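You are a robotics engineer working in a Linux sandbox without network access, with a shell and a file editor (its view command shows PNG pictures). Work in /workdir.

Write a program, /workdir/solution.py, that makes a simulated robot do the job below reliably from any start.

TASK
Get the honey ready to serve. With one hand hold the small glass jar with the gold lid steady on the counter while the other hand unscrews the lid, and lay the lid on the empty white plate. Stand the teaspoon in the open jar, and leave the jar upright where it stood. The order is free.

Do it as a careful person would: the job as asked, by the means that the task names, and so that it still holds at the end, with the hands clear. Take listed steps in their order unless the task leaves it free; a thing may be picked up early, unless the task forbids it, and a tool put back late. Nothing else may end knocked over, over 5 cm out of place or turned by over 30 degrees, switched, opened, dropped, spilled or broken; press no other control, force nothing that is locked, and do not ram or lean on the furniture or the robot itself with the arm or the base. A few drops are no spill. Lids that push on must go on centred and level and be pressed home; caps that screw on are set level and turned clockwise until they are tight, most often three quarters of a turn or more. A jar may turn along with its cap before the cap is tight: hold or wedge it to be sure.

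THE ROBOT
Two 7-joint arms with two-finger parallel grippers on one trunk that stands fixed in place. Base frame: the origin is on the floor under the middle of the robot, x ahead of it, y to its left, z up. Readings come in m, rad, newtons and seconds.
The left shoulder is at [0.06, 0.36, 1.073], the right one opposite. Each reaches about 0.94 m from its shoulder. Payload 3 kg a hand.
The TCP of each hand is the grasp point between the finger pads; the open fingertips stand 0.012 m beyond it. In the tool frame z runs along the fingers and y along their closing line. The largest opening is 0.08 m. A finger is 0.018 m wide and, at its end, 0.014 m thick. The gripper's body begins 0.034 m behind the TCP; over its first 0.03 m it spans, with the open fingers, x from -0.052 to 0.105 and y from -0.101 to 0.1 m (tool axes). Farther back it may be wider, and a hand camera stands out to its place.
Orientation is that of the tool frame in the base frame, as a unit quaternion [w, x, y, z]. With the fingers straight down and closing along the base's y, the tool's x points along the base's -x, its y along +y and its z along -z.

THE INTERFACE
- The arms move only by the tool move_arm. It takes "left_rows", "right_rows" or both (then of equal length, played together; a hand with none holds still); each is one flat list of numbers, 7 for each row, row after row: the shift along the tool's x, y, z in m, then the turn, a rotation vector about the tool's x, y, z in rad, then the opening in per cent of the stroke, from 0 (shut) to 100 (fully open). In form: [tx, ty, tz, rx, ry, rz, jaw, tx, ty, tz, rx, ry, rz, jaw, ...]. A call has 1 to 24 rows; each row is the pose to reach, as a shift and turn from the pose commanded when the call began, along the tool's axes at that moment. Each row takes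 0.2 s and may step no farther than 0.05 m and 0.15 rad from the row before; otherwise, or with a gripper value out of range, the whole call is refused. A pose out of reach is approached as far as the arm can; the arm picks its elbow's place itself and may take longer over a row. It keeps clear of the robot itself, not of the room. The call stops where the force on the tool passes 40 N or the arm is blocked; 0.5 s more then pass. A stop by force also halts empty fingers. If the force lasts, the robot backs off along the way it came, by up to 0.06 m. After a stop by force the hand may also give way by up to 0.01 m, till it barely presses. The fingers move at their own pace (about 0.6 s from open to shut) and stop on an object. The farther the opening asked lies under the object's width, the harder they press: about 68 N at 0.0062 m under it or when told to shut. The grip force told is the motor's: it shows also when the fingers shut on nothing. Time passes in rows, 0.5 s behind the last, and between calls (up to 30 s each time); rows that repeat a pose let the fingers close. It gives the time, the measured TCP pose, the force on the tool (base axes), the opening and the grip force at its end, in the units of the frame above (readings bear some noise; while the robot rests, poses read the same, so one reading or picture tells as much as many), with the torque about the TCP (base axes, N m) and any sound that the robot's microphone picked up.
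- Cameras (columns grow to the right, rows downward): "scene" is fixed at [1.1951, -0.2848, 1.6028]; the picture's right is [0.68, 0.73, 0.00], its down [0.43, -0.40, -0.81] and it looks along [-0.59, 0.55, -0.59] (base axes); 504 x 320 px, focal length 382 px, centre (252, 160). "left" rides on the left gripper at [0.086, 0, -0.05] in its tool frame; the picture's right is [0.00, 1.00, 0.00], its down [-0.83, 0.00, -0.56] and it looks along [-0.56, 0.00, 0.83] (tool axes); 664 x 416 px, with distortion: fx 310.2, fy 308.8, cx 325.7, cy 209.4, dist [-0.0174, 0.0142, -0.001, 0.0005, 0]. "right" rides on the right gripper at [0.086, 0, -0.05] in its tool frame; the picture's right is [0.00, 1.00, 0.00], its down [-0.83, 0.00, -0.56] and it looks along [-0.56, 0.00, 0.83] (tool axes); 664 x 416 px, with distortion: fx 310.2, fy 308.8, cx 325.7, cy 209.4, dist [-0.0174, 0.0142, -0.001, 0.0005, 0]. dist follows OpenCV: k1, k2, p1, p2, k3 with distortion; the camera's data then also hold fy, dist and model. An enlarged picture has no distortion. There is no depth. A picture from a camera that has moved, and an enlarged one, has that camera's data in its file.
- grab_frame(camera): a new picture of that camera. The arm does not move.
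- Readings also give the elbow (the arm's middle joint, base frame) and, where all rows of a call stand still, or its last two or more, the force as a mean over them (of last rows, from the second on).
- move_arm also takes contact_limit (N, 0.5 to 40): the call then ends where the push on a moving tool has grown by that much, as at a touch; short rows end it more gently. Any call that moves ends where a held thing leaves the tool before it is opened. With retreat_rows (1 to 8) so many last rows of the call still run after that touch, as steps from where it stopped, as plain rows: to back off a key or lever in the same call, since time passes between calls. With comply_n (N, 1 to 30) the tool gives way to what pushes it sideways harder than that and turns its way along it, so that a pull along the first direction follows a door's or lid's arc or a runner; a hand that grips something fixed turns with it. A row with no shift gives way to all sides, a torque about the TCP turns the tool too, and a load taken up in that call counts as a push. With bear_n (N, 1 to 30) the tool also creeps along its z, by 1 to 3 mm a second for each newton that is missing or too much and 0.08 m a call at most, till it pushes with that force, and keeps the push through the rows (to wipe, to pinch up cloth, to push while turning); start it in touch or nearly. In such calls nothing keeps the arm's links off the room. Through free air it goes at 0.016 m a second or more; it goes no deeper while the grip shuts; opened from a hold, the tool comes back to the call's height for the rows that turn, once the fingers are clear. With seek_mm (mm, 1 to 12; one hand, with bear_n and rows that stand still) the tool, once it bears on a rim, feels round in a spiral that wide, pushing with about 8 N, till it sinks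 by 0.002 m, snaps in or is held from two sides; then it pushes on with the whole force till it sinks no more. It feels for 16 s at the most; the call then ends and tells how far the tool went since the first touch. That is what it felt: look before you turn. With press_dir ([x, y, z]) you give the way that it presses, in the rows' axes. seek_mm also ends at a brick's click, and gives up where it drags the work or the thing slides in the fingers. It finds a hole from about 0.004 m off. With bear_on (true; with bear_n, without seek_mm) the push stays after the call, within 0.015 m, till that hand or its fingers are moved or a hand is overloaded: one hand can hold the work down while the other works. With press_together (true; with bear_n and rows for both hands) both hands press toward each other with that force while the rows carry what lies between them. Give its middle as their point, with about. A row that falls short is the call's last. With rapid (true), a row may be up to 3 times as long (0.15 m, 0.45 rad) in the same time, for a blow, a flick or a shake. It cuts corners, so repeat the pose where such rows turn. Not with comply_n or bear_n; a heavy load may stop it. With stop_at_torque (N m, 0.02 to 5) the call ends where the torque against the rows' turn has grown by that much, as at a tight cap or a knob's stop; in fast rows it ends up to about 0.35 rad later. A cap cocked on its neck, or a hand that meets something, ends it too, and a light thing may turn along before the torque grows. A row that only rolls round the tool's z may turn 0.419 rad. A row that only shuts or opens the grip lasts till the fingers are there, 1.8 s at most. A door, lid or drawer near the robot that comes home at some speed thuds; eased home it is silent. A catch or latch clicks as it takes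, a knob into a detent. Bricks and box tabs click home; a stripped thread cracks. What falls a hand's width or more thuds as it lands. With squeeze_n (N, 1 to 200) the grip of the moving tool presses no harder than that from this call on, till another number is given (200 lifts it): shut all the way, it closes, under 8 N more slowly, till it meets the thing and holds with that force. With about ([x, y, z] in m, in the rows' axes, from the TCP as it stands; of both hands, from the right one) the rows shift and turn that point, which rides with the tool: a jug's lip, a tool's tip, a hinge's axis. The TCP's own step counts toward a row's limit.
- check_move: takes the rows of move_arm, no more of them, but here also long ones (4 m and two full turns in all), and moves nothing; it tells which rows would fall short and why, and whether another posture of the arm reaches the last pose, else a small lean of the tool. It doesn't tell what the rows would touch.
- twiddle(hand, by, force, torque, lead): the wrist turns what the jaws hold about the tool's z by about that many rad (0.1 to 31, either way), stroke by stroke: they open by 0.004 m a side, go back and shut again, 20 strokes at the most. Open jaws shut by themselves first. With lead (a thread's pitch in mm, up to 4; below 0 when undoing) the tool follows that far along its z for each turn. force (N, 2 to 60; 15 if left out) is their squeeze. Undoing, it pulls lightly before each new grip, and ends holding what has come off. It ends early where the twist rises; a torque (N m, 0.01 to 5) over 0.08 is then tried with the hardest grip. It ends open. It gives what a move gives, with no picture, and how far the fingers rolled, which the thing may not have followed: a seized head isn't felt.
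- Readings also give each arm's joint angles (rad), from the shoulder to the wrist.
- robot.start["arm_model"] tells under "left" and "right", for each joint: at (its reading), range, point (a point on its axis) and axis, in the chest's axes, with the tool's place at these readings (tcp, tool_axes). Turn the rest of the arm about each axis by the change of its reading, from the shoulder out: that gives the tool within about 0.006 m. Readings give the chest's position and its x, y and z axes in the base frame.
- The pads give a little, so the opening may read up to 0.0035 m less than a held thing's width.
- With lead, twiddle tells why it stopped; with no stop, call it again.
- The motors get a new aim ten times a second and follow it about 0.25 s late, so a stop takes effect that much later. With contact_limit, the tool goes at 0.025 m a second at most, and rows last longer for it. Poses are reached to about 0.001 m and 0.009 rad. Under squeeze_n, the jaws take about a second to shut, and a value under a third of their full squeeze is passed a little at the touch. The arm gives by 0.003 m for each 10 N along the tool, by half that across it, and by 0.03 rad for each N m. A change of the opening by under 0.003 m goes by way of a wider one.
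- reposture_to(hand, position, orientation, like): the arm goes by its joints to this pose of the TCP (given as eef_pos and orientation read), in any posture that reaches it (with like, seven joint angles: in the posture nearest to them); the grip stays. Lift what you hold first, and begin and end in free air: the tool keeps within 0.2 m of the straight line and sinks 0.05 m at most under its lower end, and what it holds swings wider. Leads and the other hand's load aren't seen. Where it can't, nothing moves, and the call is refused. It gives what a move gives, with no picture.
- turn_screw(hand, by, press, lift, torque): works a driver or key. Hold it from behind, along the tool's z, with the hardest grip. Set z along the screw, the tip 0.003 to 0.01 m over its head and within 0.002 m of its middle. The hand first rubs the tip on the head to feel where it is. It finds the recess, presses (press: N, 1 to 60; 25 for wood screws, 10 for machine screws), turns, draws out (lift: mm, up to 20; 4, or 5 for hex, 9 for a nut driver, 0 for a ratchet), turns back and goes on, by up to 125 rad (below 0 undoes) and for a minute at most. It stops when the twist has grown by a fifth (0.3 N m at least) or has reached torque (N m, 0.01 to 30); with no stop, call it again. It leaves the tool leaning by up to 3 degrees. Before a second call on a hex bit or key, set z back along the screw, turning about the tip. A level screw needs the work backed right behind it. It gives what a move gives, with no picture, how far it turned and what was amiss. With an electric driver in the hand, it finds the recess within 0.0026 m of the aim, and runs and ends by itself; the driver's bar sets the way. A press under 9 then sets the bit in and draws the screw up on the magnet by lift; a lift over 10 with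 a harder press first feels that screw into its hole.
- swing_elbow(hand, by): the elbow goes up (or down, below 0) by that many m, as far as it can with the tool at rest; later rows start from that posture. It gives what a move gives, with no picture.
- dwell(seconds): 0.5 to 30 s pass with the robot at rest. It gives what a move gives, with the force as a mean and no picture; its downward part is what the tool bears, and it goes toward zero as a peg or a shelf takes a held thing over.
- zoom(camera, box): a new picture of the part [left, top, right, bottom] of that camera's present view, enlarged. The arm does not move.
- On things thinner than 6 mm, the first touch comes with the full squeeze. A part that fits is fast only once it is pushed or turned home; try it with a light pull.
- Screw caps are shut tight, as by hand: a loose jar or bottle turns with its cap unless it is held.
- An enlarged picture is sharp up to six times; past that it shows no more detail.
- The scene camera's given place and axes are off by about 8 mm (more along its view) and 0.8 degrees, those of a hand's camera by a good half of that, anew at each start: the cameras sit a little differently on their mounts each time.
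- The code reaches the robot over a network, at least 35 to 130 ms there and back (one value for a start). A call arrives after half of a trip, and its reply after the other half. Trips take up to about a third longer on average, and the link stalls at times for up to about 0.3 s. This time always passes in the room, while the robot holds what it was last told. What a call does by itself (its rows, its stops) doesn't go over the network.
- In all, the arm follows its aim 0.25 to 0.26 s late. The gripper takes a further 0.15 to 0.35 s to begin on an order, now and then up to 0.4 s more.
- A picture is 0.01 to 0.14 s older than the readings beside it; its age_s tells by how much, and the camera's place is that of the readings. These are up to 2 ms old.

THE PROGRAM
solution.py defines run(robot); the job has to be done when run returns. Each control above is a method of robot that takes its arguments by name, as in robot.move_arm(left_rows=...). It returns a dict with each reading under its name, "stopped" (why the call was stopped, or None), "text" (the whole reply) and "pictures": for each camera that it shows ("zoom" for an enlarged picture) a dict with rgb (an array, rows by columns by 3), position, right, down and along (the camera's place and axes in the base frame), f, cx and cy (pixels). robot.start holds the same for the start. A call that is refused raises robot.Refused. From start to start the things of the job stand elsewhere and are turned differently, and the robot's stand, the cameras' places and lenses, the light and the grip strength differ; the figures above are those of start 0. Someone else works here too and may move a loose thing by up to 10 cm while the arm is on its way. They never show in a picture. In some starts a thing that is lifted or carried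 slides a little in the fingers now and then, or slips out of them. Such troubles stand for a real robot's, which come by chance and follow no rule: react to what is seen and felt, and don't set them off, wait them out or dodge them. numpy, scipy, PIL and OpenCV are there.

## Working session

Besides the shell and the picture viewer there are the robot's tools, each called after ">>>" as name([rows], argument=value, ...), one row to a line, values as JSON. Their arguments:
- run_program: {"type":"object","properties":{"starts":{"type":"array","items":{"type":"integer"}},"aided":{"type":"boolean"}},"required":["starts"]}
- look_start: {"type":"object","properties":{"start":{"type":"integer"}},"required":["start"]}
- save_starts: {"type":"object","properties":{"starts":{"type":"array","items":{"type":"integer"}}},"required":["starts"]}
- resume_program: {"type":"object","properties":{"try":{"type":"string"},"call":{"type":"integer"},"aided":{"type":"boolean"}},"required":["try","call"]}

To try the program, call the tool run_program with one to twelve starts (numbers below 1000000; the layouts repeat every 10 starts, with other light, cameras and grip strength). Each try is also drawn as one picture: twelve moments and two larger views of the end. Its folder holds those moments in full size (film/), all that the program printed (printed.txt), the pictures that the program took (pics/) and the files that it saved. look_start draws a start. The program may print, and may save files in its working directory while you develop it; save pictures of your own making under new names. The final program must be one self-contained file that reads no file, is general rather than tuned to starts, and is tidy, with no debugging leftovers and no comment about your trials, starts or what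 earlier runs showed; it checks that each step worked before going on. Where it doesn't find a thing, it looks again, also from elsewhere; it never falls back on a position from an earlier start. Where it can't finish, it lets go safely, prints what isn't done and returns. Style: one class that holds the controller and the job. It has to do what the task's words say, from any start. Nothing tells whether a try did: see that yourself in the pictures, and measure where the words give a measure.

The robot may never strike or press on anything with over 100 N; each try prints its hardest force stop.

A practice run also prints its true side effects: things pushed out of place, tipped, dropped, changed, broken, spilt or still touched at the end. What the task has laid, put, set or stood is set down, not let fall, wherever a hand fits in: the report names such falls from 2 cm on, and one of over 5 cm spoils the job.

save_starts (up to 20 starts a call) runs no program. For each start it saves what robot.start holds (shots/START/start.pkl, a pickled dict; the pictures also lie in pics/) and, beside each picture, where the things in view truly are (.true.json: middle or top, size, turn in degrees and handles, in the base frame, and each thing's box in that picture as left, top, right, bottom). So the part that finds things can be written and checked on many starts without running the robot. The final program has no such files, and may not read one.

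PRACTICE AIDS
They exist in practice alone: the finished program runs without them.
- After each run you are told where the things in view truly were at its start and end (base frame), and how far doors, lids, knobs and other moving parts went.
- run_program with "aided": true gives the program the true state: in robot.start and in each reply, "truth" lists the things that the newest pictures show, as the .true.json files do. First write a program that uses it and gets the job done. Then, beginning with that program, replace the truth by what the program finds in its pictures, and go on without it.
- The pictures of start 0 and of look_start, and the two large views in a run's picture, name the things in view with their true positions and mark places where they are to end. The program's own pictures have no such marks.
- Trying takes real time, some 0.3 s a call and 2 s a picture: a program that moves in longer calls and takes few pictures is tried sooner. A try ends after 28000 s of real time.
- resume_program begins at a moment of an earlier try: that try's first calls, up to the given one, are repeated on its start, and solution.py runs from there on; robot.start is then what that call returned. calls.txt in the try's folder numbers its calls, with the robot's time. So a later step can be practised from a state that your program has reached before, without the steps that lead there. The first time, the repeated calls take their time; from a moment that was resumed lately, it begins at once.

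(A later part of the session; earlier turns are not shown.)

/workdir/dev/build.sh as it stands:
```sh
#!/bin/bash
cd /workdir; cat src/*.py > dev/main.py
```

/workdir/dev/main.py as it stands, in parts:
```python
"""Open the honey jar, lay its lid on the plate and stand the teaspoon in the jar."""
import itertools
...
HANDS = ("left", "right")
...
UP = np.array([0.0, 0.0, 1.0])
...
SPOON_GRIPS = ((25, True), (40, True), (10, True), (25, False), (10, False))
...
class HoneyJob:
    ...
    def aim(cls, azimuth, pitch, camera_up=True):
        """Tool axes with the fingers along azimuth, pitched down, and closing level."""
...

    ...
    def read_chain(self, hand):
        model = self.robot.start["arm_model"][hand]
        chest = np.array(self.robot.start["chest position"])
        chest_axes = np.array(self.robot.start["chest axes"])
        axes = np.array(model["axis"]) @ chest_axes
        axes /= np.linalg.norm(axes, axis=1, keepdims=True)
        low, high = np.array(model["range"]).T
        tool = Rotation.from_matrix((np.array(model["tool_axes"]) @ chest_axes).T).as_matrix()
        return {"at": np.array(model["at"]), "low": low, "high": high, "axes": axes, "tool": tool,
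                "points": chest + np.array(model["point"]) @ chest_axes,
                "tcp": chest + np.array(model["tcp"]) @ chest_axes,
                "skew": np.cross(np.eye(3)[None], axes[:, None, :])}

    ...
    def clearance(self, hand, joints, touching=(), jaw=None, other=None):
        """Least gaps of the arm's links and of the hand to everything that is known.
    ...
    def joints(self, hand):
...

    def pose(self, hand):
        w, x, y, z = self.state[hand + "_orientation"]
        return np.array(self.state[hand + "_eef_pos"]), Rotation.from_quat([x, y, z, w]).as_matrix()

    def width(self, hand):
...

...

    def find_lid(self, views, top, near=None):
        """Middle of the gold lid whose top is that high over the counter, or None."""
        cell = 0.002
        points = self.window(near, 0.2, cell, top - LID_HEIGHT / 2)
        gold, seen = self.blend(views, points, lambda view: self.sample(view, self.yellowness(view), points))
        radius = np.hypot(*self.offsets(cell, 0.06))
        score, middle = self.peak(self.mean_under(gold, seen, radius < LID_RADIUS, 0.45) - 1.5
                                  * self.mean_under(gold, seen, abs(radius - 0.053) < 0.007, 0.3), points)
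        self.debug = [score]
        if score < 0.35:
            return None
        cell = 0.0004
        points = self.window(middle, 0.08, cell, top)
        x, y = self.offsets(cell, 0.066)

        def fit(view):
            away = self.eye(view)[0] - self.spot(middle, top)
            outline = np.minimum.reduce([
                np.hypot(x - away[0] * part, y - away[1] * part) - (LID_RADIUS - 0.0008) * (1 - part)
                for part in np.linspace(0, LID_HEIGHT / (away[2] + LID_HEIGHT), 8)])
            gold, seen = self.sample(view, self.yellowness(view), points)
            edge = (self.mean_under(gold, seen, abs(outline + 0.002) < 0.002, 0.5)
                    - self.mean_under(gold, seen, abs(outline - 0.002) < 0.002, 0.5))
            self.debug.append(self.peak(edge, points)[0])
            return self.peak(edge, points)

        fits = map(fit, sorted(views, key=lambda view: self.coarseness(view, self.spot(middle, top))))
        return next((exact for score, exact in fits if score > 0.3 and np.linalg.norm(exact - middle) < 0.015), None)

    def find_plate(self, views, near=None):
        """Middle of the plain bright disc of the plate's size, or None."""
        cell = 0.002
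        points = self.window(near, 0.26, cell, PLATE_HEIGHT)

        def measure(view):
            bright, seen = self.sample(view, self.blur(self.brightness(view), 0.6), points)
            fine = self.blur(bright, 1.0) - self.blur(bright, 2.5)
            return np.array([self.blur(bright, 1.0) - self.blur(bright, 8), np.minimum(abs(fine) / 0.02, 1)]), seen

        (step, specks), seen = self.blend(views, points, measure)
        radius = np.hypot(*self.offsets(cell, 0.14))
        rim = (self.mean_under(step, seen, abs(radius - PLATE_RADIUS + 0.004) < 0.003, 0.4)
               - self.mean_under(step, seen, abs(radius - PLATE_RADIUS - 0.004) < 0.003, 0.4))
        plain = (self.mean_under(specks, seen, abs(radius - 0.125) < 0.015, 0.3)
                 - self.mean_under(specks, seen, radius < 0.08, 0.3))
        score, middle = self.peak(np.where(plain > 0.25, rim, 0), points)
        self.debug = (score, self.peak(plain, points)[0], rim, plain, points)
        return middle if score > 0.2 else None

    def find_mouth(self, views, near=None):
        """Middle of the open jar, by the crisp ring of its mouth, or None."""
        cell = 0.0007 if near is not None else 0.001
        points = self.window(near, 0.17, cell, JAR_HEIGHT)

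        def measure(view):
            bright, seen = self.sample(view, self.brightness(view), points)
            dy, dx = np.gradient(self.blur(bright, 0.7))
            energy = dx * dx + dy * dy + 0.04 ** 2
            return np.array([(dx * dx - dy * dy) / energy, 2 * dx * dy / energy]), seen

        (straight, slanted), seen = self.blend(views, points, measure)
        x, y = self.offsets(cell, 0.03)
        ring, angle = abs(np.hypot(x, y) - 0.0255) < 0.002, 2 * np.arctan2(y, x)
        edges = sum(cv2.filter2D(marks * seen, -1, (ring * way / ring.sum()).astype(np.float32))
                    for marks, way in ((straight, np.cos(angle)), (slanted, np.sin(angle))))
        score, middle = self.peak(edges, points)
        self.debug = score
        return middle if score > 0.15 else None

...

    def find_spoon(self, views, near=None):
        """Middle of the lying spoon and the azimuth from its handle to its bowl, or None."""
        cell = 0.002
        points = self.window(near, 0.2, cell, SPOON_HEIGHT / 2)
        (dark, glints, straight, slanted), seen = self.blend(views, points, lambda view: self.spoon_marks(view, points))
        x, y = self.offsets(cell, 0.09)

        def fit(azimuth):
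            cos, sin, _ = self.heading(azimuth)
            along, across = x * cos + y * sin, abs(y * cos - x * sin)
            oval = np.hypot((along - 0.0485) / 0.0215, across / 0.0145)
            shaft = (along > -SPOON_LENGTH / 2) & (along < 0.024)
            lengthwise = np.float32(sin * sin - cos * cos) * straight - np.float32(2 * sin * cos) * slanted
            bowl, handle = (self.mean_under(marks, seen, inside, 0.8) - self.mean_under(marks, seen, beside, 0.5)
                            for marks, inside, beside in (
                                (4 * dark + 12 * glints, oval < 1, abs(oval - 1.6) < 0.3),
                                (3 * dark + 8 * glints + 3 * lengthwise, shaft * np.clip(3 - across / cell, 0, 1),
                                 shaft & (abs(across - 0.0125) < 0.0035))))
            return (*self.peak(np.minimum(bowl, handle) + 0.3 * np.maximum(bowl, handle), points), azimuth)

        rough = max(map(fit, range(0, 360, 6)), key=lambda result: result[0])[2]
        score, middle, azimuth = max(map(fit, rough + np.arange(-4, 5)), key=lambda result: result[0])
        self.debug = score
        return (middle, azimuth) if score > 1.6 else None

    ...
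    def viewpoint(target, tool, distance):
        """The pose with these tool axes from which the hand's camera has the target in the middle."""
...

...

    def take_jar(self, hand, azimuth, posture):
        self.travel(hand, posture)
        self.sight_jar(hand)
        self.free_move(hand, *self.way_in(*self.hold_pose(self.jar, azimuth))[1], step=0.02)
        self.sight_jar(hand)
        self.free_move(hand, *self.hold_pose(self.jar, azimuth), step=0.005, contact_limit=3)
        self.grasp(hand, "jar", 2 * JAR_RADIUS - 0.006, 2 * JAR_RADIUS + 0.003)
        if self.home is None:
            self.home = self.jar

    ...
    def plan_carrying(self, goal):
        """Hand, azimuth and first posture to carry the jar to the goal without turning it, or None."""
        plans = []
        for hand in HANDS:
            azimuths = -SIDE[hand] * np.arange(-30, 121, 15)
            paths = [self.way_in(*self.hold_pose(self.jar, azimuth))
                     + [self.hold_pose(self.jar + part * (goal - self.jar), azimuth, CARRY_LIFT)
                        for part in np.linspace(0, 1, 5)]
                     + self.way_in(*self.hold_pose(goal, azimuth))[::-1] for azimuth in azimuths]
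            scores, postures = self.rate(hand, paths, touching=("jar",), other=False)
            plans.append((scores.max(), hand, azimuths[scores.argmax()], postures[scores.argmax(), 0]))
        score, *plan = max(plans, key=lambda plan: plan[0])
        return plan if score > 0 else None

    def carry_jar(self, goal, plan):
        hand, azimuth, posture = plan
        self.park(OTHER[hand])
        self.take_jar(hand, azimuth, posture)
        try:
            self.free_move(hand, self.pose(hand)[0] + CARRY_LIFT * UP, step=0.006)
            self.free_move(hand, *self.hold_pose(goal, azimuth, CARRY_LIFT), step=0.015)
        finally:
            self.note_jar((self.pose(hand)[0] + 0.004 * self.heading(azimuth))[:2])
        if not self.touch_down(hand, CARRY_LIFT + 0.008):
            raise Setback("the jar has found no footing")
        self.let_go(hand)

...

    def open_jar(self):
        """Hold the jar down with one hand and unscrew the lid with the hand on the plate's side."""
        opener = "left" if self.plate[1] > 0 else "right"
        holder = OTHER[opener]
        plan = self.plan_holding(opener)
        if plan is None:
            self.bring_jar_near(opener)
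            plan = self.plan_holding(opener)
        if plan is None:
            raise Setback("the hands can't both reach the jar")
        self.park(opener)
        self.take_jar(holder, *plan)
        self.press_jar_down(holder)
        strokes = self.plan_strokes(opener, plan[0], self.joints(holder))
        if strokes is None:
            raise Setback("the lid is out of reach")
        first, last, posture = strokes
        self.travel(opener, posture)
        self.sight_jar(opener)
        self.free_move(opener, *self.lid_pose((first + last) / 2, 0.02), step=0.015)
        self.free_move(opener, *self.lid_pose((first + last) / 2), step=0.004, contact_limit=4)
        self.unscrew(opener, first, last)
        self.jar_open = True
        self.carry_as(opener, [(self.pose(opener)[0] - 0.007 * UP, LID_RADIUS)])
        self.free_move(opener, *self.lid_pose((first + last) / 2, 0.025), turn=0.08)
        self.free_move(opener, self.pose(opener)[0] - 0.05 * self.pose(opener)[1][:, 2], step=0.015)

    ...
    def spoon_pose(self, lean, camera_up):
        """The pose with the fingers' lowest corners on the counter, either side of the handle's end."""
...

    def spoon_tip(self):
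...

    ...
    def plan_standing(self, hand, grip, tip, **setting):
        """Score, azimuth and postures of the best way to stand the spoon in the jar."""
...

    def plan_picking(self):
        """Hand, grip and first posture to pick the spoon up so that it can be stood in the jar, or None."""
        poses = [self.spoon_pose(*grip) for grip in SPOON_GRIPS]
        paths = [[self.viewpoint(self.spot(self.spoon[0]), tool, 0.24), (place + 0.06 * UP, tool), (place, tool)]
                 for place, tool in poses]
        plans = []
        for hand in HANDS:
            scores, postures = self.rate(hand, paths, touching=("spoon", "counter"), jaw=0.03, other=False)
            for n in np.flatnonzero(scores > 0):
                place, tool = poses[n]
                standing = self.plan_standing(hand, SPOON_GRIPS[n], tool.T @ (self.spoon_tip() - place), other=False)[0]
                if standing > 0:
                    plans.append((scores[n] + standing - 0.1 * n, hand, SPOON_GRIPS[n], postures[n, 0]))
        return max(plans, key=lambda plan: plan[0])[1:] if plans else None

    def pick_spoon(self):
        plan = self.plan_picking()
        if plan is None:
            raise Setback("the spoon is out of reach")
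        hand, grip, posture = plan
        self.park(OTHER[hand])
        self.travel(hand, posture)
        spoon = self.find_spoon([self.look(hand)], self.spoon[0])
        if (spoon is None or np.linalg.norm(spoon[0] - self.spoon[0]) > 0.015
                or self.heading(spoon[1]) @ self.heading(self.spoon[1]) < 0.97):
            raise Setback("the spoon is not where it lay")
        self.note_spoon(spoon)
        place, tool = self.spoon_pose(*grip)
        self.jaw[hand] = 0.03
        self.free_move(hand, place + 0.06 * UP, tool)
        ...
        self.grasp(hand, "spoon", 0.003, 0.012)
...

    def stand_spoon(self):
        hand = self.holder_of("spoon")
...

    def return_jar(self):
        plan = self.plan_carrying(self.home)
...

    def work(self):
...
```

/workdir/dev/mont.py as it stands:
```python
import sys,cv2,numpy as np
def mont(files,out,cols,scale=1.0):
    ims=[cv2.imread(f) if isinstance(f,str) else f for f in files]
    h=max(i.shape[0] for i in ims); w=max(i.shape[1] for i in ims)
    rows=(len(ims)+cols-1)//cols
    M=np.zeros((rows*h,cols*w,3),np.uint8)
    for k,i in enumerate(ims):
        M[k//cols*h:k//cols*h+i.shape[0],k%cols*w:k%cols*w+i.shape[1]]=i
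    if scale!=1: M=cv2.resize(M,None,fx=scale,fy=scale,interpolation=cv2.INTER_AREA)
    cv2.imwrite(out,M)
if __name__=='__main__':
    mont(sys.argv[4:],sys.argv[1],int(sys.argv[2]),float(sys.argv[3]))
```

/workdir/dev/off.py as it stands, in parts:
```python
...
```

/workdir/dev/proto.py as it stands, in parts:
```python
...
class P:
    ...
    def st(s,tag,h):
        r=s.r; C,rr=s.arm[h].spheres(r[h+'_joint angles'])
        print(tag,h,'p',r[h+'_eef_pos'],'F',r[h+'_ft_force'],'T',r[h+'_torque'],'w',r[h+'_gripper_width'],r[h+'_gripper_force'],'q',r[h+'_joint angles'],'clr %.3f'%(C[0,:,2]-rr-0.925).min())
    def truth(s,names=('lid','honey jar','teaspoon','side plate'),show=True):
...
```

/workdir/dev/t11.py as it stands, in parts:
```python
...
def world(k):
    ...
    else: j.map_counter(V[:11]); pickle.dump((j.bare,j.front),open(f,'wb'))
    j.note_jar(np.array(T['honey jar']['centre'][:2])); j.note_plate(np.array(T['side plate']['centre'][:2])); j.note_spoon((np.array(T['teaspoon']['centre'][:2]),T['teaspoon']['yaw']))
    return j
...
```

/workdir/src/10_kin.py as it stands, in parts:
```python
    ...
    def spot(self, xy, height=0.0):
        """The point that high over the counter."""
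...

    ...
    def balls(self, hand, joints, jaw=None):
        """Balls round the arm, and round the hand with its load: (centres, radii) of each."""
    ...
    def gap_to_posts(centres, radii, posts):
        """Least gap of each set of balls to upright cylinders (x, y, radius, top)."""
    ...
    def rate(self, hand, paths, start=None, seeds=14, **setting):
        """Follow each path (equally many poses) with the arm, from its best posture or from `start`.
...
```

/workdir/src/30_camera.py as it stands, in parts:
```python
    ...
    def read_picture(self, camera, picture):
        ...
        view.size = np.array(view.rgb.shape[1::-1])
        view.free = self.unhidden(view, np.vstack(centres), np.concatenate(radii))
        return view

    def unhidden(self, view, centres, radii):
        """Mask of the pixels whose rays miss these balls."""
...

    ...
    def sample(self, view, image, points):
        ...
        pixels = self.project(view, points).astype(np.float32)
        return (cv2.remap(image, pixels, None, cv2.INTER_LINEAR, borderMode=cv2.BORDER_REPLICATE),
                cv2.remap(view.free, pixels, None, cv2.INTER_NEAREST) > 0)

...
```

```bash
cd /workdir/dev; cat > t12.py <<'E'
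from t11 import *
j=world(7)
poses = [j.spoon_pose(*grip) for grip in SPOON_GRIPS]
paths = [[j.viewpoint(j.spot(j.spoon[0]), tool, 0.24), (place + 0.06 * UP, tool), (place, tool)] for place, tool in poses]
for h in HANDS:
  for i in range(3):
    print(h,i,j.rate(h,[p[i:i+1] for p in paths],touching=("spoon", "counter"), jaw=0.03, other=False)[0])
th=j.things; j.things={}
for h in HANDS:
    sc,Q=j.rate(h,[p[2:] for p in paths],touching=("spoon", "counter"), jaw=0.03, other=False); print(sc)
    j.things=th
    for q in Q[:,0]:
        arm,g=j.balls(h,q); print(q.round(2),[round(float(j.gap_to_posts(arm[0][:,n:n+1],arm[1][n:n+1],th['jar'])[0]),3) for n in range(13)])
    j.things={}
E
python3 t12.py
```

```text
left 0 [ 2.8719  2.8747 -1.      2.9269  2.928 ]
left 1 [ 2.8723  2.6301  2.872  -1.      2.2849]
left 2 [-1.    -1.     2.869 -1.    -1.   ]
right 0 [ 2.9548  2.9511 -1.      2.8992  2.8892]
right 1 [ 2.9571  2.686   2.9468 -1.      2.2499]
right 2 [-1.     -1.      2.9273 -1.     -1.    ]
[2.8657 2.8601 2.8663 2.9122 2.9159]
[ 0.25  0.74  0.29  1.49 -0.47  0.54 -2.69] [0.444, 0.383, 0.37, 0.276, 0.204, 0.147, 0.079, 0.004, 0.013, 0.035, 0.096, 0.056, 0.024]
[ 0.15  0.75  0.35  1.58 -1.07  0.26 -2.18] [0.448, 0.396, 0.374, 0.28, 0.208, 0.152, 0.086, 0.015, 0.019, 0.043, 0.061, 0.023, -0.009]
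[ 0.32  0.84  0.26  1.21 -0.27  0.94 -2.86] [0.431, 0.349, 0.338, 0.258, 0.19, 0.143, 0.092, 0.046, 0.046, 0.059, 0.127, 0.088, 0.056]
[ 0.42  0.72  0.09  1.5  -0.24  0.5   0.33] [0.443, 0.381, 0.367, 0.271, 0.2, 0.145, 0.078, 0.005, 0.01, 0.029, 0.096, 0.056, 0.024]
[ 0.4   0.83  0.13  1.22 -0.15  0.93  0.23] [0.43, 0.349, 0.336, 0.256, 0.189, 0.143, 0.093, 0.046, 0.046, 0.057, 0.127, 0.088, 0.056]
[2.9504 2.9373 2.9518 2.8888 2.89  ]
[ 0.55  0.74 -0.05  1.41 -0.43  0.74 -2.01] [0.439, 0.358, 0.37, 0.267, 0.195, 0.14, 0.074, 0.004, 0.02, 0.04, 0.096, 0.056, 0.024]
[ 0.37  0.72  0.2   1.49 -1.07  0.72 -1.55] [0.443, 0.37, 0.377, 0.272, 0.2, 0.143, 0.074, -0.008, 0.003, 0.03, 0.061, 0.023, -0.009]
[ 0.36  0.84  0.2   1.19 -0.32  1.02 -2.17] [0.43, 0.336, 0.348, 0.258, 0.191, 0.141, 0.089, 0.044, 0.049, 0.065, 0.127, 0.088, 0.056]
[ 0.51  0.74  0.    1.4  -0.48  0.76  1.16] [0.439, 0.359, 0.37, 0.268, 0.196, 0.14, 0.074, 0.005, 0.021, 0.041, 0.096, 0.056, 0.024]
[ 0.41  0.83  0.12  1.2  -0.25  1.01  0.94] [0.43, 0.335, 0.348, 0.257, 0.189, 0.141, 0.089, 0.044, 0.049, 0.064, 0.127, 0.088, 0.056]
```

```bash
cd /workdir && python3 - <<'E'
s=open('src/40_job.py').read()
old=s[s.index("        poses = [self.spoon_pose(*grip) for grip in SPOON_GRIPS]"):s.index("    def pick_spoon")]
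new='''        plans = []
        for hand, (rank, grip) in itertools.product(HANDS, enumerate(SPOON_GRIPS)):
            place, tool = self.spoon_pose(*grip)
            sights = [self.aim(self.spoon[1], pitch, grip[1]) for pitch in ((58, 75) if grip[1] else (85,))]
            paths = [[self.viewpoint(self.spot(self.spoon[0]), sight, 0.24), (place + 0.06 * UP, tool), (place, tool)]
                     for sight in sights]
            scores, postures = self.rate(hand, paths, touching=("spoon", "counter"), jaw=0.03, other=False)
            if scores.max() > 0:
                standing = self.plan_standing(hand, grip, tool.T @ (self.spoon_tip() - place), other=False)[0]
                if standing > 0:
                    plans.append((scores.max() + standing - 0.1 * rank, hand, grip, postures[scores.argmax(), 0]))
        return max(plans, key=lambda plan: plan[0])[1:] if plans else None

'''
s=s.replace(old,new)
open('src/40_job.py','w').write(s)
E
dev/build.sh
cat > dev/harness.py <<'E'
import sys,pickle,time,traceback,functools; sys.path.insert(0,'/workdir/dev')
from main import *
np.set_printoptions(precision=4,suppress=True,linewidth=200)
STEPS=('survey','open_jar','carry_jar','take_jar','unscrew','lay_lid','pick_spoon','stand_spoon','return_jar','seek','tour','pick_lid','draw_plate','push_plate','lay_spoon','recover','inspect','shift_jar')
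class Dev(HoneyJob):
    def __init__(s,robot):
        s.f=open('log.txt','w'); s.n=0; s.T={}; s.views=[]; s.tag=''; s.rec=[]
        super().__init__(robot); s.upd(robot.start)
    def log(s,*a): print('[%d %.0fs]'%(s.n,s.state['t']),*a,file=s.f,flush=True)
    def upd(s,r):
        t=r.get('truth')
        if t:
            for o in (t['things'] if isinstance(t,dict) else t):
                if 'centre' in o and o['name'] in('lid','honey jar','teaspoon','side plate'):
                    new=(np.array(o['centre']),o['yaw'],o['tilt']); old=s.T.get(o['name'])
                    if old is None or np.linalg.norm(old[0]-new[0])>0.0015 or abs(old[1]-new[1])>2 or abs(old[2]-new[2])>1: s.log('   TRUTH',o['name'],*new)
                    s.T[o['name']]=new
    def call(s,control,**k):
        s.n+=1
        try: r=super().call(control,**k)
        except s.robot.Refused as e:
            s.log('REFUSED',control,e); raise
        h=k.get('hand') or ('left' if 'left_rows' in k else 'right' if 'right_rows' in k else None)
        ex=[l for l in r['text'].split('\n') if not l.startswith(('left','right','chest','t:','taken','truth'))and 'times;' not in l and len(l)<400]
        if h: s.log(control,h,{a:b for a,b in k.items() if a not in('left_rows','right_rows','hand','position','orientation','like')},'p',s.pose(h)[0],'F',r[h+'_ft_force'],'T',r[h+'_torque'],'w',s.width(h),'clr',np.round(s.clearance(h,s.joints(h)),3).ravel(),ex or '')
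        s.upd(r); return r
    def look(s,cam):
        v=super().look(cam); s.views.append((s.n,s.tag,v,dict(s.T),dict(s.held),s.jar_open,s.spoon_stood)); return v
    def save(s): pickle.dump((s.views,s.counter,s.mounts,dict(s.robot.start),s.bare,s.front),open('views.pkl','wb'))
def wrap(name):
    f=getattr(HoneyJob,name,None)
    if f is None: return
    def g(s,*a,**k):
        s.log('==',name,[x for x in a if isinstance(x,(str,int,float,np.number))]); old=s.tag; s.tag=name
        try: return f(s,*a,**k)
        except Setback as e: s.log('SETBACK',name,e); raise
        finally: s.tag=old
    setattr(Dev,name,g)
for n in STEPS: wrap(n)
def wrapf(name,thing):
    f=getattr(HoneyJob,name)
    def g(s,views,*a,**k):
        s.debug=None; r=f(s,views,*a,**k); x=r[0] if isinstance(r,tuple) else r
        d=s.debug[:2] if isinstance(s.debug,tuple) else s.debug
        s.log('   ',name,len(views),'->',r,'score',None if d is None else np.round(d,2),'err mm',None if x is None or thing not in s.T else ((x-s.T[thing][0][:2])*1000).round(1))
        return r
    setattr(Dev,name,g)
for n,t in (('find_lid','lid'),('find_plate','side plate'),('find_spoon','teaspoon'),('find_mouth','honey jar')): wrapf(n,t)
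def run(robot):
    j=Dev(robot); t=time.process_time()
    try: j.work()
    except Exception as e: print('FAIL',j.n,repr(e)); j.log(traceback.format_exc())
    j.save(); print('calls',j.n,'t',j.state['t'],'cpu %.0f'%(time.process_time()-t))
E
cat > solution.py <<'E'
import sys; sys.path.insert(0,'/workdir/dev')
from harness import run
E
cd dev; python3 t11.py | grep pick
```

```text
   pick ('left', (25, True)) 1.9s
   pick ('right', (25, True)) 1.8s
   pick ('right', (25, True)) 1.9s
   pick ('right', (25, True)) 1.1s
   pick ('right', (25, True)) 0.8s
   pick ('right', (25, True)) 1.9s
   pick ('right', (10, True)) 0.5s
   pick ('left', (10, True)) 0.6s
   pick ('right', (25, True)) 1.1s
   pick ('left', (25, True)) 1.0s
```

>>> run_program(starts=[3], aided=true)

```text
start 3: the program ran to its end; ended at 94 s after 50 calls; force stops 0; side effects: honey jar is still touched; picture: runs/012_start3/film.png
truly, at the start (base frame, m): honey jar middle [0.602, 0.001, 0.973], turned 156.0 degrees; side plate middle [0.8, 0.338, 0.935], turned 130.0 degrees; teaspoon middle [0.671, -0.314, 0.932], turned -96.0 degrees; honey jar top [0.602, 0.001, 0.929], turned 156.0 degrees; lid middle [0.602, 0.001, 1.017], turned 156.0 degrees
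truly, at the end (base frame, m): honey jar middle [0.603, 0.001, 0.973], turned 156.0 degrees; side plate middle [0.8, 0.338, 0.935], turned 130.0 degrees; teaspoon middle [0.671, -0.314, 0.932], turned -96.0 degrees; honey jar top [0.603, 0.001, 0.929], turned 156.0 degrees; lid middle [0.603, 0.001, 1.017], turned 156.0 degrees
FAIL 50 Setback('the jar is not where it stood')
calls 50 t 93.8 cpu 34
```

```bash
cd /workdir; cut -c1-260 runs/012_start3/log.txt | tail -45; python3 dev/mont.py dev/m.png 3 0.9 $(ls runs/012_start3/pics/*.png | tail -3)
```

```text
[14 17s] reposture_to left {} p [0.7799 0.1399 1.2406] F [0.3, -0.8, -0.8] T [0.02, -0.03, 0.03] w 0.0798 clr [0.087 0.178] 
[17 20s] reposture_to left {} p [0.6531 0.0868 1.2545] F [1.2, -0.1, 0.0] T [0.0, 0.02, -0.01] w 0.0798 clr [0.109 0.192] 
[18 22s] reposture_to left {} p [0.5191 0.07   1.2413] F [0.2, -0.2, 0.4] T [-0.02, 0.09, -0.05] w 0.0798 clr [0.115 0.179] 
[21 25s] reposture_to left {} p [0.513  0.2846 1.2556] F [-0.7, -0.2, 0.0] T [-0.01, 0.02, -0.03] w 0.0798 clr [0.113 0.181] 
[22 27s] reposture_to left {} p [0.4203 0.4206 1.2715] F [-0.4, 0.3, 1.0] T [-0.01, -0.03, 0.0] w 0.0798 clr [0.107 0.21 ] 
[23 30s] reposture_to right {} p [ 0.6196 -0.3603  1.2407] F [0.1, 0.5, -0.6] T [-0.03, -0.04, -0.01] w 0.0798 clr [0.11  0.179] 
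[26 33s] reposture_to right {} p [ 0.5501 -0.2701  1.241 ] F [1.2, -0.7, -0.9] T [0.0, 0.02, -0.03] w 0.0798 clr [0.115 0.179] 
[29 37s] reposture_to right {} p [ 0.7801 -0.1402  1.2409] F [0.3, 0.6, -1.1] T [0.01, 0.01, -0.03] w 0.0798 clr [0.087 0.18 ] 
[32 40s] reposture_to right {} p [ 0.6539 -0.0868  1.2562] F [-0.6, 1.5, 0.4] T [0.05, 0.0, -0.02] w 0.0798 clr [0.109 0.194] 
[33 41s] reposture_to right {} p [ 0.5204 -0.07    1.2406] F [-0.4, 0.0, 0.2] T [0.02, 0.01, -0.02] w 0.0798 clr [0.115 0.178] 
[35 42s]     find_lid 11 -> [0.6032 0.0012] score [0.92 0.63] err mm [1.2 0.2]
[35 42s]     find_plate 11 -> [0.802 0.338] score [0.41 0.66] err mm [2. 0.]
[35 42s]     find_spoon 11 -> (array([ 0.67 , -0.314]), np.int64(262)) score 2.39 err mm [-1.  0.]
[35 42s] == open_jar []
[35 42s] == take_jar ['right', np.int64(70)]
[36 73s] reposture_to right {} p [ 0.4954 -0.0538  1.1341] F [0.3, -0.3, 0.6] T [0.01, 0.02, 0.01] w 0.0798 clr [0.229 0.112] 
[37 75s] reposture_to right {} p [ 0.5067 -0.0347  1.0982] F [0.0, 0.0, -0.2] T [-0.01, 0.0, -0.02] w 0.0798 clr [0.168 0.082] 
[38 77s] reposture_to right {} p [ 0.5765 -0.0725  1.0836] F [-0.1, -0.3, 0.5] T [-0.03, -0.04, 0.04] w 0.0798 clr [0.134 0.072] 
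[40 78s]     find_lid 1 -> [0.6024 0.0016] score [0.95 0.65] err mm [0.4 0.6]
[41 80s] move_arm right {} p [ 0.5755 -0.0716  0.994 ] F [0.0, -0.6, 0.3] T [-0.01, 0.04, 0.02] w 0.0798 clr [0.044 0.025] 
[43 81s]     find_lid 1 -> [0.6024 0.0016] score [0.74 0.62] err mm [0.4 0.6]
[44 85s] move_arm right {'contact_limit': 3} p [ 0.6015 -0.0028  0.9833] F [0.3, -0.8, -0.3] T [-0.02, 0.01, 0.03] w 0.0798 clr [0.035 0.001] 
[45 87s] move_arm right {'squeeze_n': 60} p [ 0.6014 -0.0026  0.9835] F [0.3, 0.0, 0.0] T [-0.02, -0.04, 0.02] w 0.0693 clr [ 0.035 -0.012] 
[46 89s] move_arm right {'bear_n': 10, 'press_dir': [-0.9896663897424607, -0.00282262504128844, 0.14336132603321086], 'bear_on': True} p [ 0.6014 -0.0026  0.9834] F [-2.8, -0.9, 11.5] T [-0.07, 0.11, 0.02] w 0.0693 clr [ 0.034 -0.012] 
[47 91s] reposture_to left {} p [0.5562 0.2471 1.2096] F [0.2, 0.0, 0.9] T [0.02, 0.01, -0.04] w 0.0798 clr [0.242 0.251] 
[48 93s] reposture_to left {} p [0.6169 0.0417 1.1043] F [0.5, -0.9, 0.5] T [0.01, -0.01, 0.0] w 0.0798 clr [0.162 0.075] 
[50 94s]     find_lid 1 -> None score [0.76 0.18] err mm None
[50 94s] SETBACK open_jar the jar is not where it stood
[50 94s] Traceback (most recent call last):
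  File "/workdir/dev/harness.py", line 51, in run
    try: j.work()
         ~~~~~~^^
  File "/workdir/dev/main.py", line 1090, in work
    self.open_jar()
    ~~~~~~~~~~~~~^^
  File "/workdir/dev/harness.py", line 35, in g
    try: return f(s,*a,**k)
                ~^^^^^^^^^^
  File "/workdir/dev/main.py", line 932, in open_jar
    self.sight_jar(opener)
    ~~~~~~~~~~~~~~^^^^^^^^
  File "/workdir/dev/main.py", line 821, in sight_jar
    raise Setback("the jar is not where it stood")
main.Setback: the jar is not where it stood
```

View /workdir/dev/m.png

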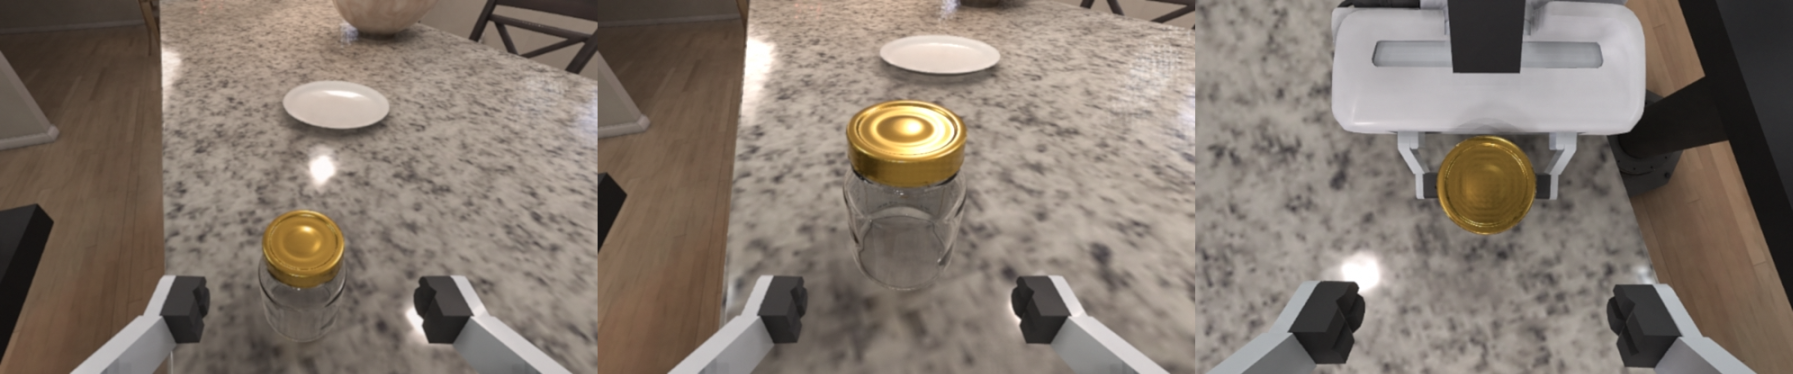

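```bash
cd /workdir && wc -l src/*.py && python3 - <<'E'
s=open('src/30_camera.py').read()
a=s.index("    def unhidden("); b=s.index("    def look(")
s=s[:a]+'''    def sight_range(self, view, centres, radii):
        """How far each pixel sees before one of these balls is in the way."""
        coarse = view.size // 4
        pixels = (np.dstack(np.meshgrid(*map(np.arange, coarse))).reshape(-1, 2) + 0.5) * view.size / coarse
        eye, rays = self.rays(view, pixels)
        apart = np.linalg.norm(centres - eye, axis=1) > radii + 0.025
        away, radii = centres[apart] - eye, radii[apart]
        ranges = np.linalg.norm(away, axis=1)
        reach = np.where(rays @ away.T > np.sqrt(ranges ** 2 - radii ** 2), ranges, 9.0).min(axis=1)
        reach = cv2.erode(reach.reshape(coarse[::-1]).astype(np.float32), np.ones((3, 3)))
        return cv2.resize(reach, view.size.tolist(), interpolation=cv2.INTER_NEAREST)

'''+s[b:]
s=s.replace("view.free = self.unhidden(","view.reach = self.sight_range(")
s=s.replace("""        return (cv2.remap(image, pixels, None, cv2.INTER_LINEAR, borderMode=cv2.BORDER_REPLICATE),
                cv2.remap(view.free, pixels, None, cv2.INTER_NEAREST) > 0)""","""        ranges = np.linalg.norm(points - view.position, axis=-1)
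        return (cv2.remap(image, pixels, None, cv2.INTER_LINEAR, borderMode=cv2.BORDER_REPLICATE),
                cv2.remap(view.reach, pixels, None, cv2.INTER_NEAREST) > ranges)""")
open('src/30_camera.py','w').write(s)
E
dev/build.sh
```

```text
   69 src/00_head.py
  172 src/10_kin.py
  113 src/20_motion.py
  134 src/30_camera.py
  181 src/35_find.py
  431 src/40_job.py
 1100 total
```

>>> run_program(starts=[3], aided=true)

```text
start 3: the program ran to its end; ended at 247 s after 123 calls; force stops 0; side effects: none; picture: runs/013_start3/film.png
truly, at the start (base frame, m): honey jar middle [0.602, 0.001, 0.973], turned 156.0 degrees; side plate middle [0.8, 0.338, 0.935], turned 130.0 degrees; teaspoon middle [0.671, -0.314, 0.932], turned -96.0 degrees; honey jar top [0.602, 0.001, 0.929], turned 156.0 degrees; lid middle [0.602, 0.001, 1.017], turned 156.0 degrees
truly, at the end (base frame, m): honey jar middle [0.603, 0.002, 0.973], turned 155.0 degrees; side plate middle [0.8, 0.338, 0.935], turned 130.0 degrees; teaspoon middle [0.599, 0.016, 0.997], turned -71.0 degrees; honey jar top [0.603, 0.002, 0.929], turned 155.0 degrees
calls 123 t 247.3 cpu 78
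```

```bash
cd /workdir; cut -c1-230 runs/013_start3/log.txt | tail -n +42 | grep -v reposture
```

```text
[55 110s] move_arm left {} p [0.6027 0.0018 1.0238] F [-0.5, 2.7, -0.1] T [0.05, 0.07, -0.03] w 0.0582 clr [ 0.081 -0.009] 
[55 110s]    TRUTH lid [0.603 0.001 1.018] -133.0 0
[56 112s] move_arm left {'squeeze_n': 200} p [0.6032 0.0005 1.0241] F [0.0, 0.5, -0.2] T [-0.04, 0.0, 0.02] w 0.0802 clr [0.079 0.001] 
[57 115s] move_arm left {} p [0.6024 0.0014 1.0241] F [1.1, -1.0, -0.3] T [0.03, -0.01, -0.02] w 0.0802 clr [0.081 0.001] 
[58 117s] move_arm left {'squeeze_n': 60} p [0.6032 0.0011 1.0234] F [1.9, -0.6, -0.2] T [0.0, -0.01, 0.03] w 0.0582 clr [ 0.081 -0.011] 
[59 120s] move_arm left {} p [0.6024 0.0014 1.024 ] F [1.8, -0.8, -1.3] T [-0.02, 0.07, 0.04] w 0.0582 clr [ 0.081 -0.011] 
[59 120s]    TRUTH lid [0.603 0.001 1.019] -64.0 0
[60 122s] move_arm left {'squeeze_n': 200} p [0.6022 0.0014 1.0252] F [0.5, 0.9, 0.1] T [-0.01, -0.04, 0.03] w 0.0804 clr [0.081 0.   ] 
[61 125s] move_arm left {} p [0.6031 0.0011 1.024 ] F [0.3, 0.6, 0.2] T [0.0, -0.01, -0.01] w 0.0804 clr [0.081 0.   ] 
[62 127s] move_arm left {'squeeze_n': 60} p [0.6023 0.001  1.0244] F [-1.0, 0.0, 2.3] T [-0.01, -0.02, 0.0] w 0.0578 clr [ 0.08 -0.01] 
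[63 131s] move_arm left {} p [0.6031 0.0012 1.0253] F [-1.0, -2.7, -0.2] T [-0.1, 0.0, -0.02] w 0.0578 clr [ 0.081 -0.009] 
[63 131s]    TRUTH lid [0.603 0.002 1.02 ] 6.0 0
[64 133s] move_arm left {'squeeze_n': 200} p [0.6029 0.002  1.0251] F [-0.3, -0.2, 0.8] T [-0.02, 0.01, -0.04] w 0.0801 clr [0.081 0.001] 
[65 136s] move_arm left {} p [0.6036 0.0011 1.0254] F [0.6, 0.4, -0.1] T [0.03, -0.01, -0.03] w 0.0801 clr [0.08 0.  ] 
[66 138s] move_arm left {'squeeze_n': 60} p [0.6031 0.0012 1.0256] F [0.1, 3.0, 0.2] T [0.05, 0.02, -0.01] w 0.0579 clr [ 0.081 -0.008] 
[67 141s] move_arm left {} p [0.6026 0.0013 1.0264] F [-0.6, 0.2, 1.9] T [-0.01, -0.04, 0.02] w 0.0579 clr [ 0.081 -0.007] 
[67 141s]    TRUTH lid [0.603 0.001 1.02 ] 76.0 0
[68 145s] move_arm left {'contact_limit': 4} p [0.6026 0.0005 1.04  ] F [-0.8, -0.1, -0.3] T [-0.03, -0.04, 0.03] w 0.0579 clr [0.086 0.007] 
[68 145s]    TRUTH lid [0.603 0.    1.034] 76.0 0
[69 148s] move_arm left {} p [0.603  0.0011 1.0487] F [1.1, 0.0, 1.1] T [0.0, -0.01, 0.02] w 0.0579 clr [ 0.097 -0.011] 
[69 148s]    TRUTH lid [0.603 0.001 1.043] 41.0 1
[70 149s] move_arm left {} p [0.6124 0.0281 1.0897] F [-0.2, 0.5, 0.2] T [0.0, -0.01, 0.01] w 0.0579 clr [0.143 0.029] 
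[70 149s]    TRUTH lid [0.612 0.028 1.084] 41.0 1
[70 149s] == lay_lid []
[71 151s]    TRUTH lid [0.801 0.34  1.076] 79.0 1
[73 152s]     find_plate 1 -> [0.8   0.338] score [0.28 0.67] err mm [0. 0.]
[74 154s] move_arm left {} p [0.8023 0.337  0.969 ] F [0.0, 1.0, 0.2] T [-0.02, 0.03, 0.0] w 0.0576 clr [ 0.096 -0.013] 
[74 154s]    TRUTH lid [0.802 0.338 0.961] 79.0 1
[75 159s] move_arm left {'contact_limit': 2.5} p [0.802  0.3377 0.9473] F [-0.7, 0.5, 0.6] T [0.0, 0.0, -0.02] w 0.0576 clr [ 0.075 -0.03 ] ["stopped in row 17 (left hand): the force on the tool changed by as much as was asked; th
[75 159s]    TRUTH lid [0.802 0.339 0.939] 79.0 1
[76 160s] move_arm left {'squeeze_n': 200} p [0.8026 0.3377 0.9472] F [-0.6, -0.3, 0.0] T [-0.01, 0.0, -0.02] w 0.0716 clr [ 0.075 -0.008] 
[77 162s] move_arm left {} p [0.791  0.3792 1.0088] F [-0.1, -1.2, 0.3] T [-0.01, -0.08, 0.01] w 0.0716 clr [0.14  0.054] 
[78 164s] move_arm left {} p [0.7911 0.3801 1.0838] F [0.7, -0.5, -1.0] T [0.02, 0.02, -0.02] w 0.0716 clr [0.191 0.129] 
[79 166s] move_arm left {'squeeze_n': 200} p [0.791  0.38   1.0839] F [1.1, -0.1, 0.3] T [-0.02, 0.0, 0.01] w 0.0796 clr [0.19  0.128] 
[80 168s] move_arm right {'squeeze_n': 200} p [ 0.5998 -0.0028  0.9791] F [0.5, 0.2, -0.1] T [0.0, 0.01, 0.03] w 0.0801 clr [0.03  0.001] 
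[81 170s] move_arm right {} p [ 0.5746 -0.0731  0.9893] F [1.1, -0.6, -0.3] T [-0.01, -0.02, 0.02] w 0.0801 clr [0.039 0.02 ] 
[82 172s] move_arm right {} p [ 0.5745 -0.0727  1.0846] F [-0.4, -0.4, 0.7] T [0.01, -0.01, 0.02] w 0.0801 clr [0.135 0.072] 
[82 172s] == pick_spoon []
[89 185s]     find_spoon 1 -> (array([ 0.672, -0.314]), np.int64(263)) score 3.01 err mm [1. 0.]
[90 190s] move_arm right {} p [ 0.6771 -0.2699  0.9991] F [-0.2, -1.2, 0.3] T [-0.02, -0.02, 0.03] w 0.0296 clr [0.14  0.051] 
[91 191s] move_arm right {} p [ 0.6775 -0.2703  0.9502] F [-0.9, 0.7, 0.3] T [-0.02, -0.05, 0.0] w 0.0296 clr [0.102 0.005] 
[92 194s] move_arm right {'contact_limit': 2.5} p [ 0.6776 -0.2701  0.9399] F [0.3, 0.3, 0.5] T [0.02, 0.05, 0.03] w 0.0296 clr [ 0.092 -0.001] ["stopped in row 10 (right hand): the force on the tool changed by as much as was aske
[93 196s] move_arm right {'squeeze_n': 60} p [ 0.6777 -0.2701  0.94  ] F [0.6, 0.9, -0.7] T [0.03, -0.05, -0.01] w 0.0071 clr [ 0.092 -0.009] 
[93 196s]    TRUTH teaspoon [ 0.671 -0.314  0.932] -98.0 6
[94 199s] move_arm right {} p [ 0.6773 -0.2708  1.0204] F [0.0, -0.2, -1.0] T [0.01, -0.04, -0.01] w 0.0071 clr [0.158 0.073] 
[94 199s]    TRUTH teaspoon [ 0.671 -0.315  1.013] -98.0 6
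[94 199s] == stand_spoon []
[95 201s]    TRUTH teaspoon [ 0.602 -0.093  1.101] -99.0 49
[96 202s]    TRUTH teaspoon [ 0.583 -0.027  1.142] -99.0 67
[97 204s]    TRUTH teaspoon [0.601 0.008 1.127] -67.0 85
[101 209s]     find_mouth 1 -> [0.6036 0.0013] score 0.64 err mm [ 0.6 -0.7]
[102 210s] move_arm right {} p [0.6033 0.0036 1.1572] F [1.0, 0.6, 0.2] T [0.02, 0.0, 0.01] w 0.007 clr [0.183 0.018] 
[102 210s]    TRUTH teaspoon [0.602 0.008 1.117] -68.0 85
[103 216s] move_arm right {'contact_limit': 2.5} p [0.6026 0.0034 1.0868] F [0.5, 0.1, -0.2] T [0.0, 0.01, -0.04] w 0.007 clr [ 0.12  -0.016] 
[103 216s]    TRUTH teaspoon [0.602 0.008 1.047] -68.0 85
[104 218s] move_arm right {'contact_limit': 2.5} p [0.603  0.0037 1.0574] F [-0.5, 0.1, -0.3] T [-0.01, -0.03, 0.01] w 0.007 clr [ 0.095 -0.016] 
[104 218s]    TRUTH teaspoon [0.602 0.008 1.017] -68.0 85
[105 222s] move_arm right {'contact_limit': 2.5} p [0.6027 0.0032 1.0384] F [0.4, -0.5, -0.2] T [0.02, 0.01, -0.02] w 0.007 clr [ 0.081 -0.016] ["stopped in row 15 (right hand): the force on the tool changed by as much as was aske
[105 222s]    TRUTH teaspoon [0.602 0.008 0.998] -68.0 85
[108 225s] move_arm right {'squeeze_n': 200} p [0.6027 0.0032 1.0384] F [0.5, -0.7, 0.7] T [-0.01, -0.02, -0.02] w 0.0301 clr [0.081 0.005] 
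[108 225s]    TRUTH teaspoon [0.599 0.016 0.997] -71.0 78
[109 227s] move_arm right {} p [ 0.6183 -0.058   1.0795] F [0.1, 0.2, -0.2] T [0.03, -0.03, -0.05] w 0.0301 clr [0.154 0.052] 
[110 228s] move_arm right {} p [ 0.6189 -0.0574  1.0989] F [0.1, 0.0, 0.4] T [0.02, 0.0, -0.02] w 0.0301 clr [0.168 0.07 ] 
[111 230s] move_arm right {'squeeze_n': 200} p [ 0.619  -0.0574  1.0988] F [-0.8, -1.0, 0.0] T [-0.04, -0.02, 0.0] w 0.0802 clr [0.168 0.075] 
```

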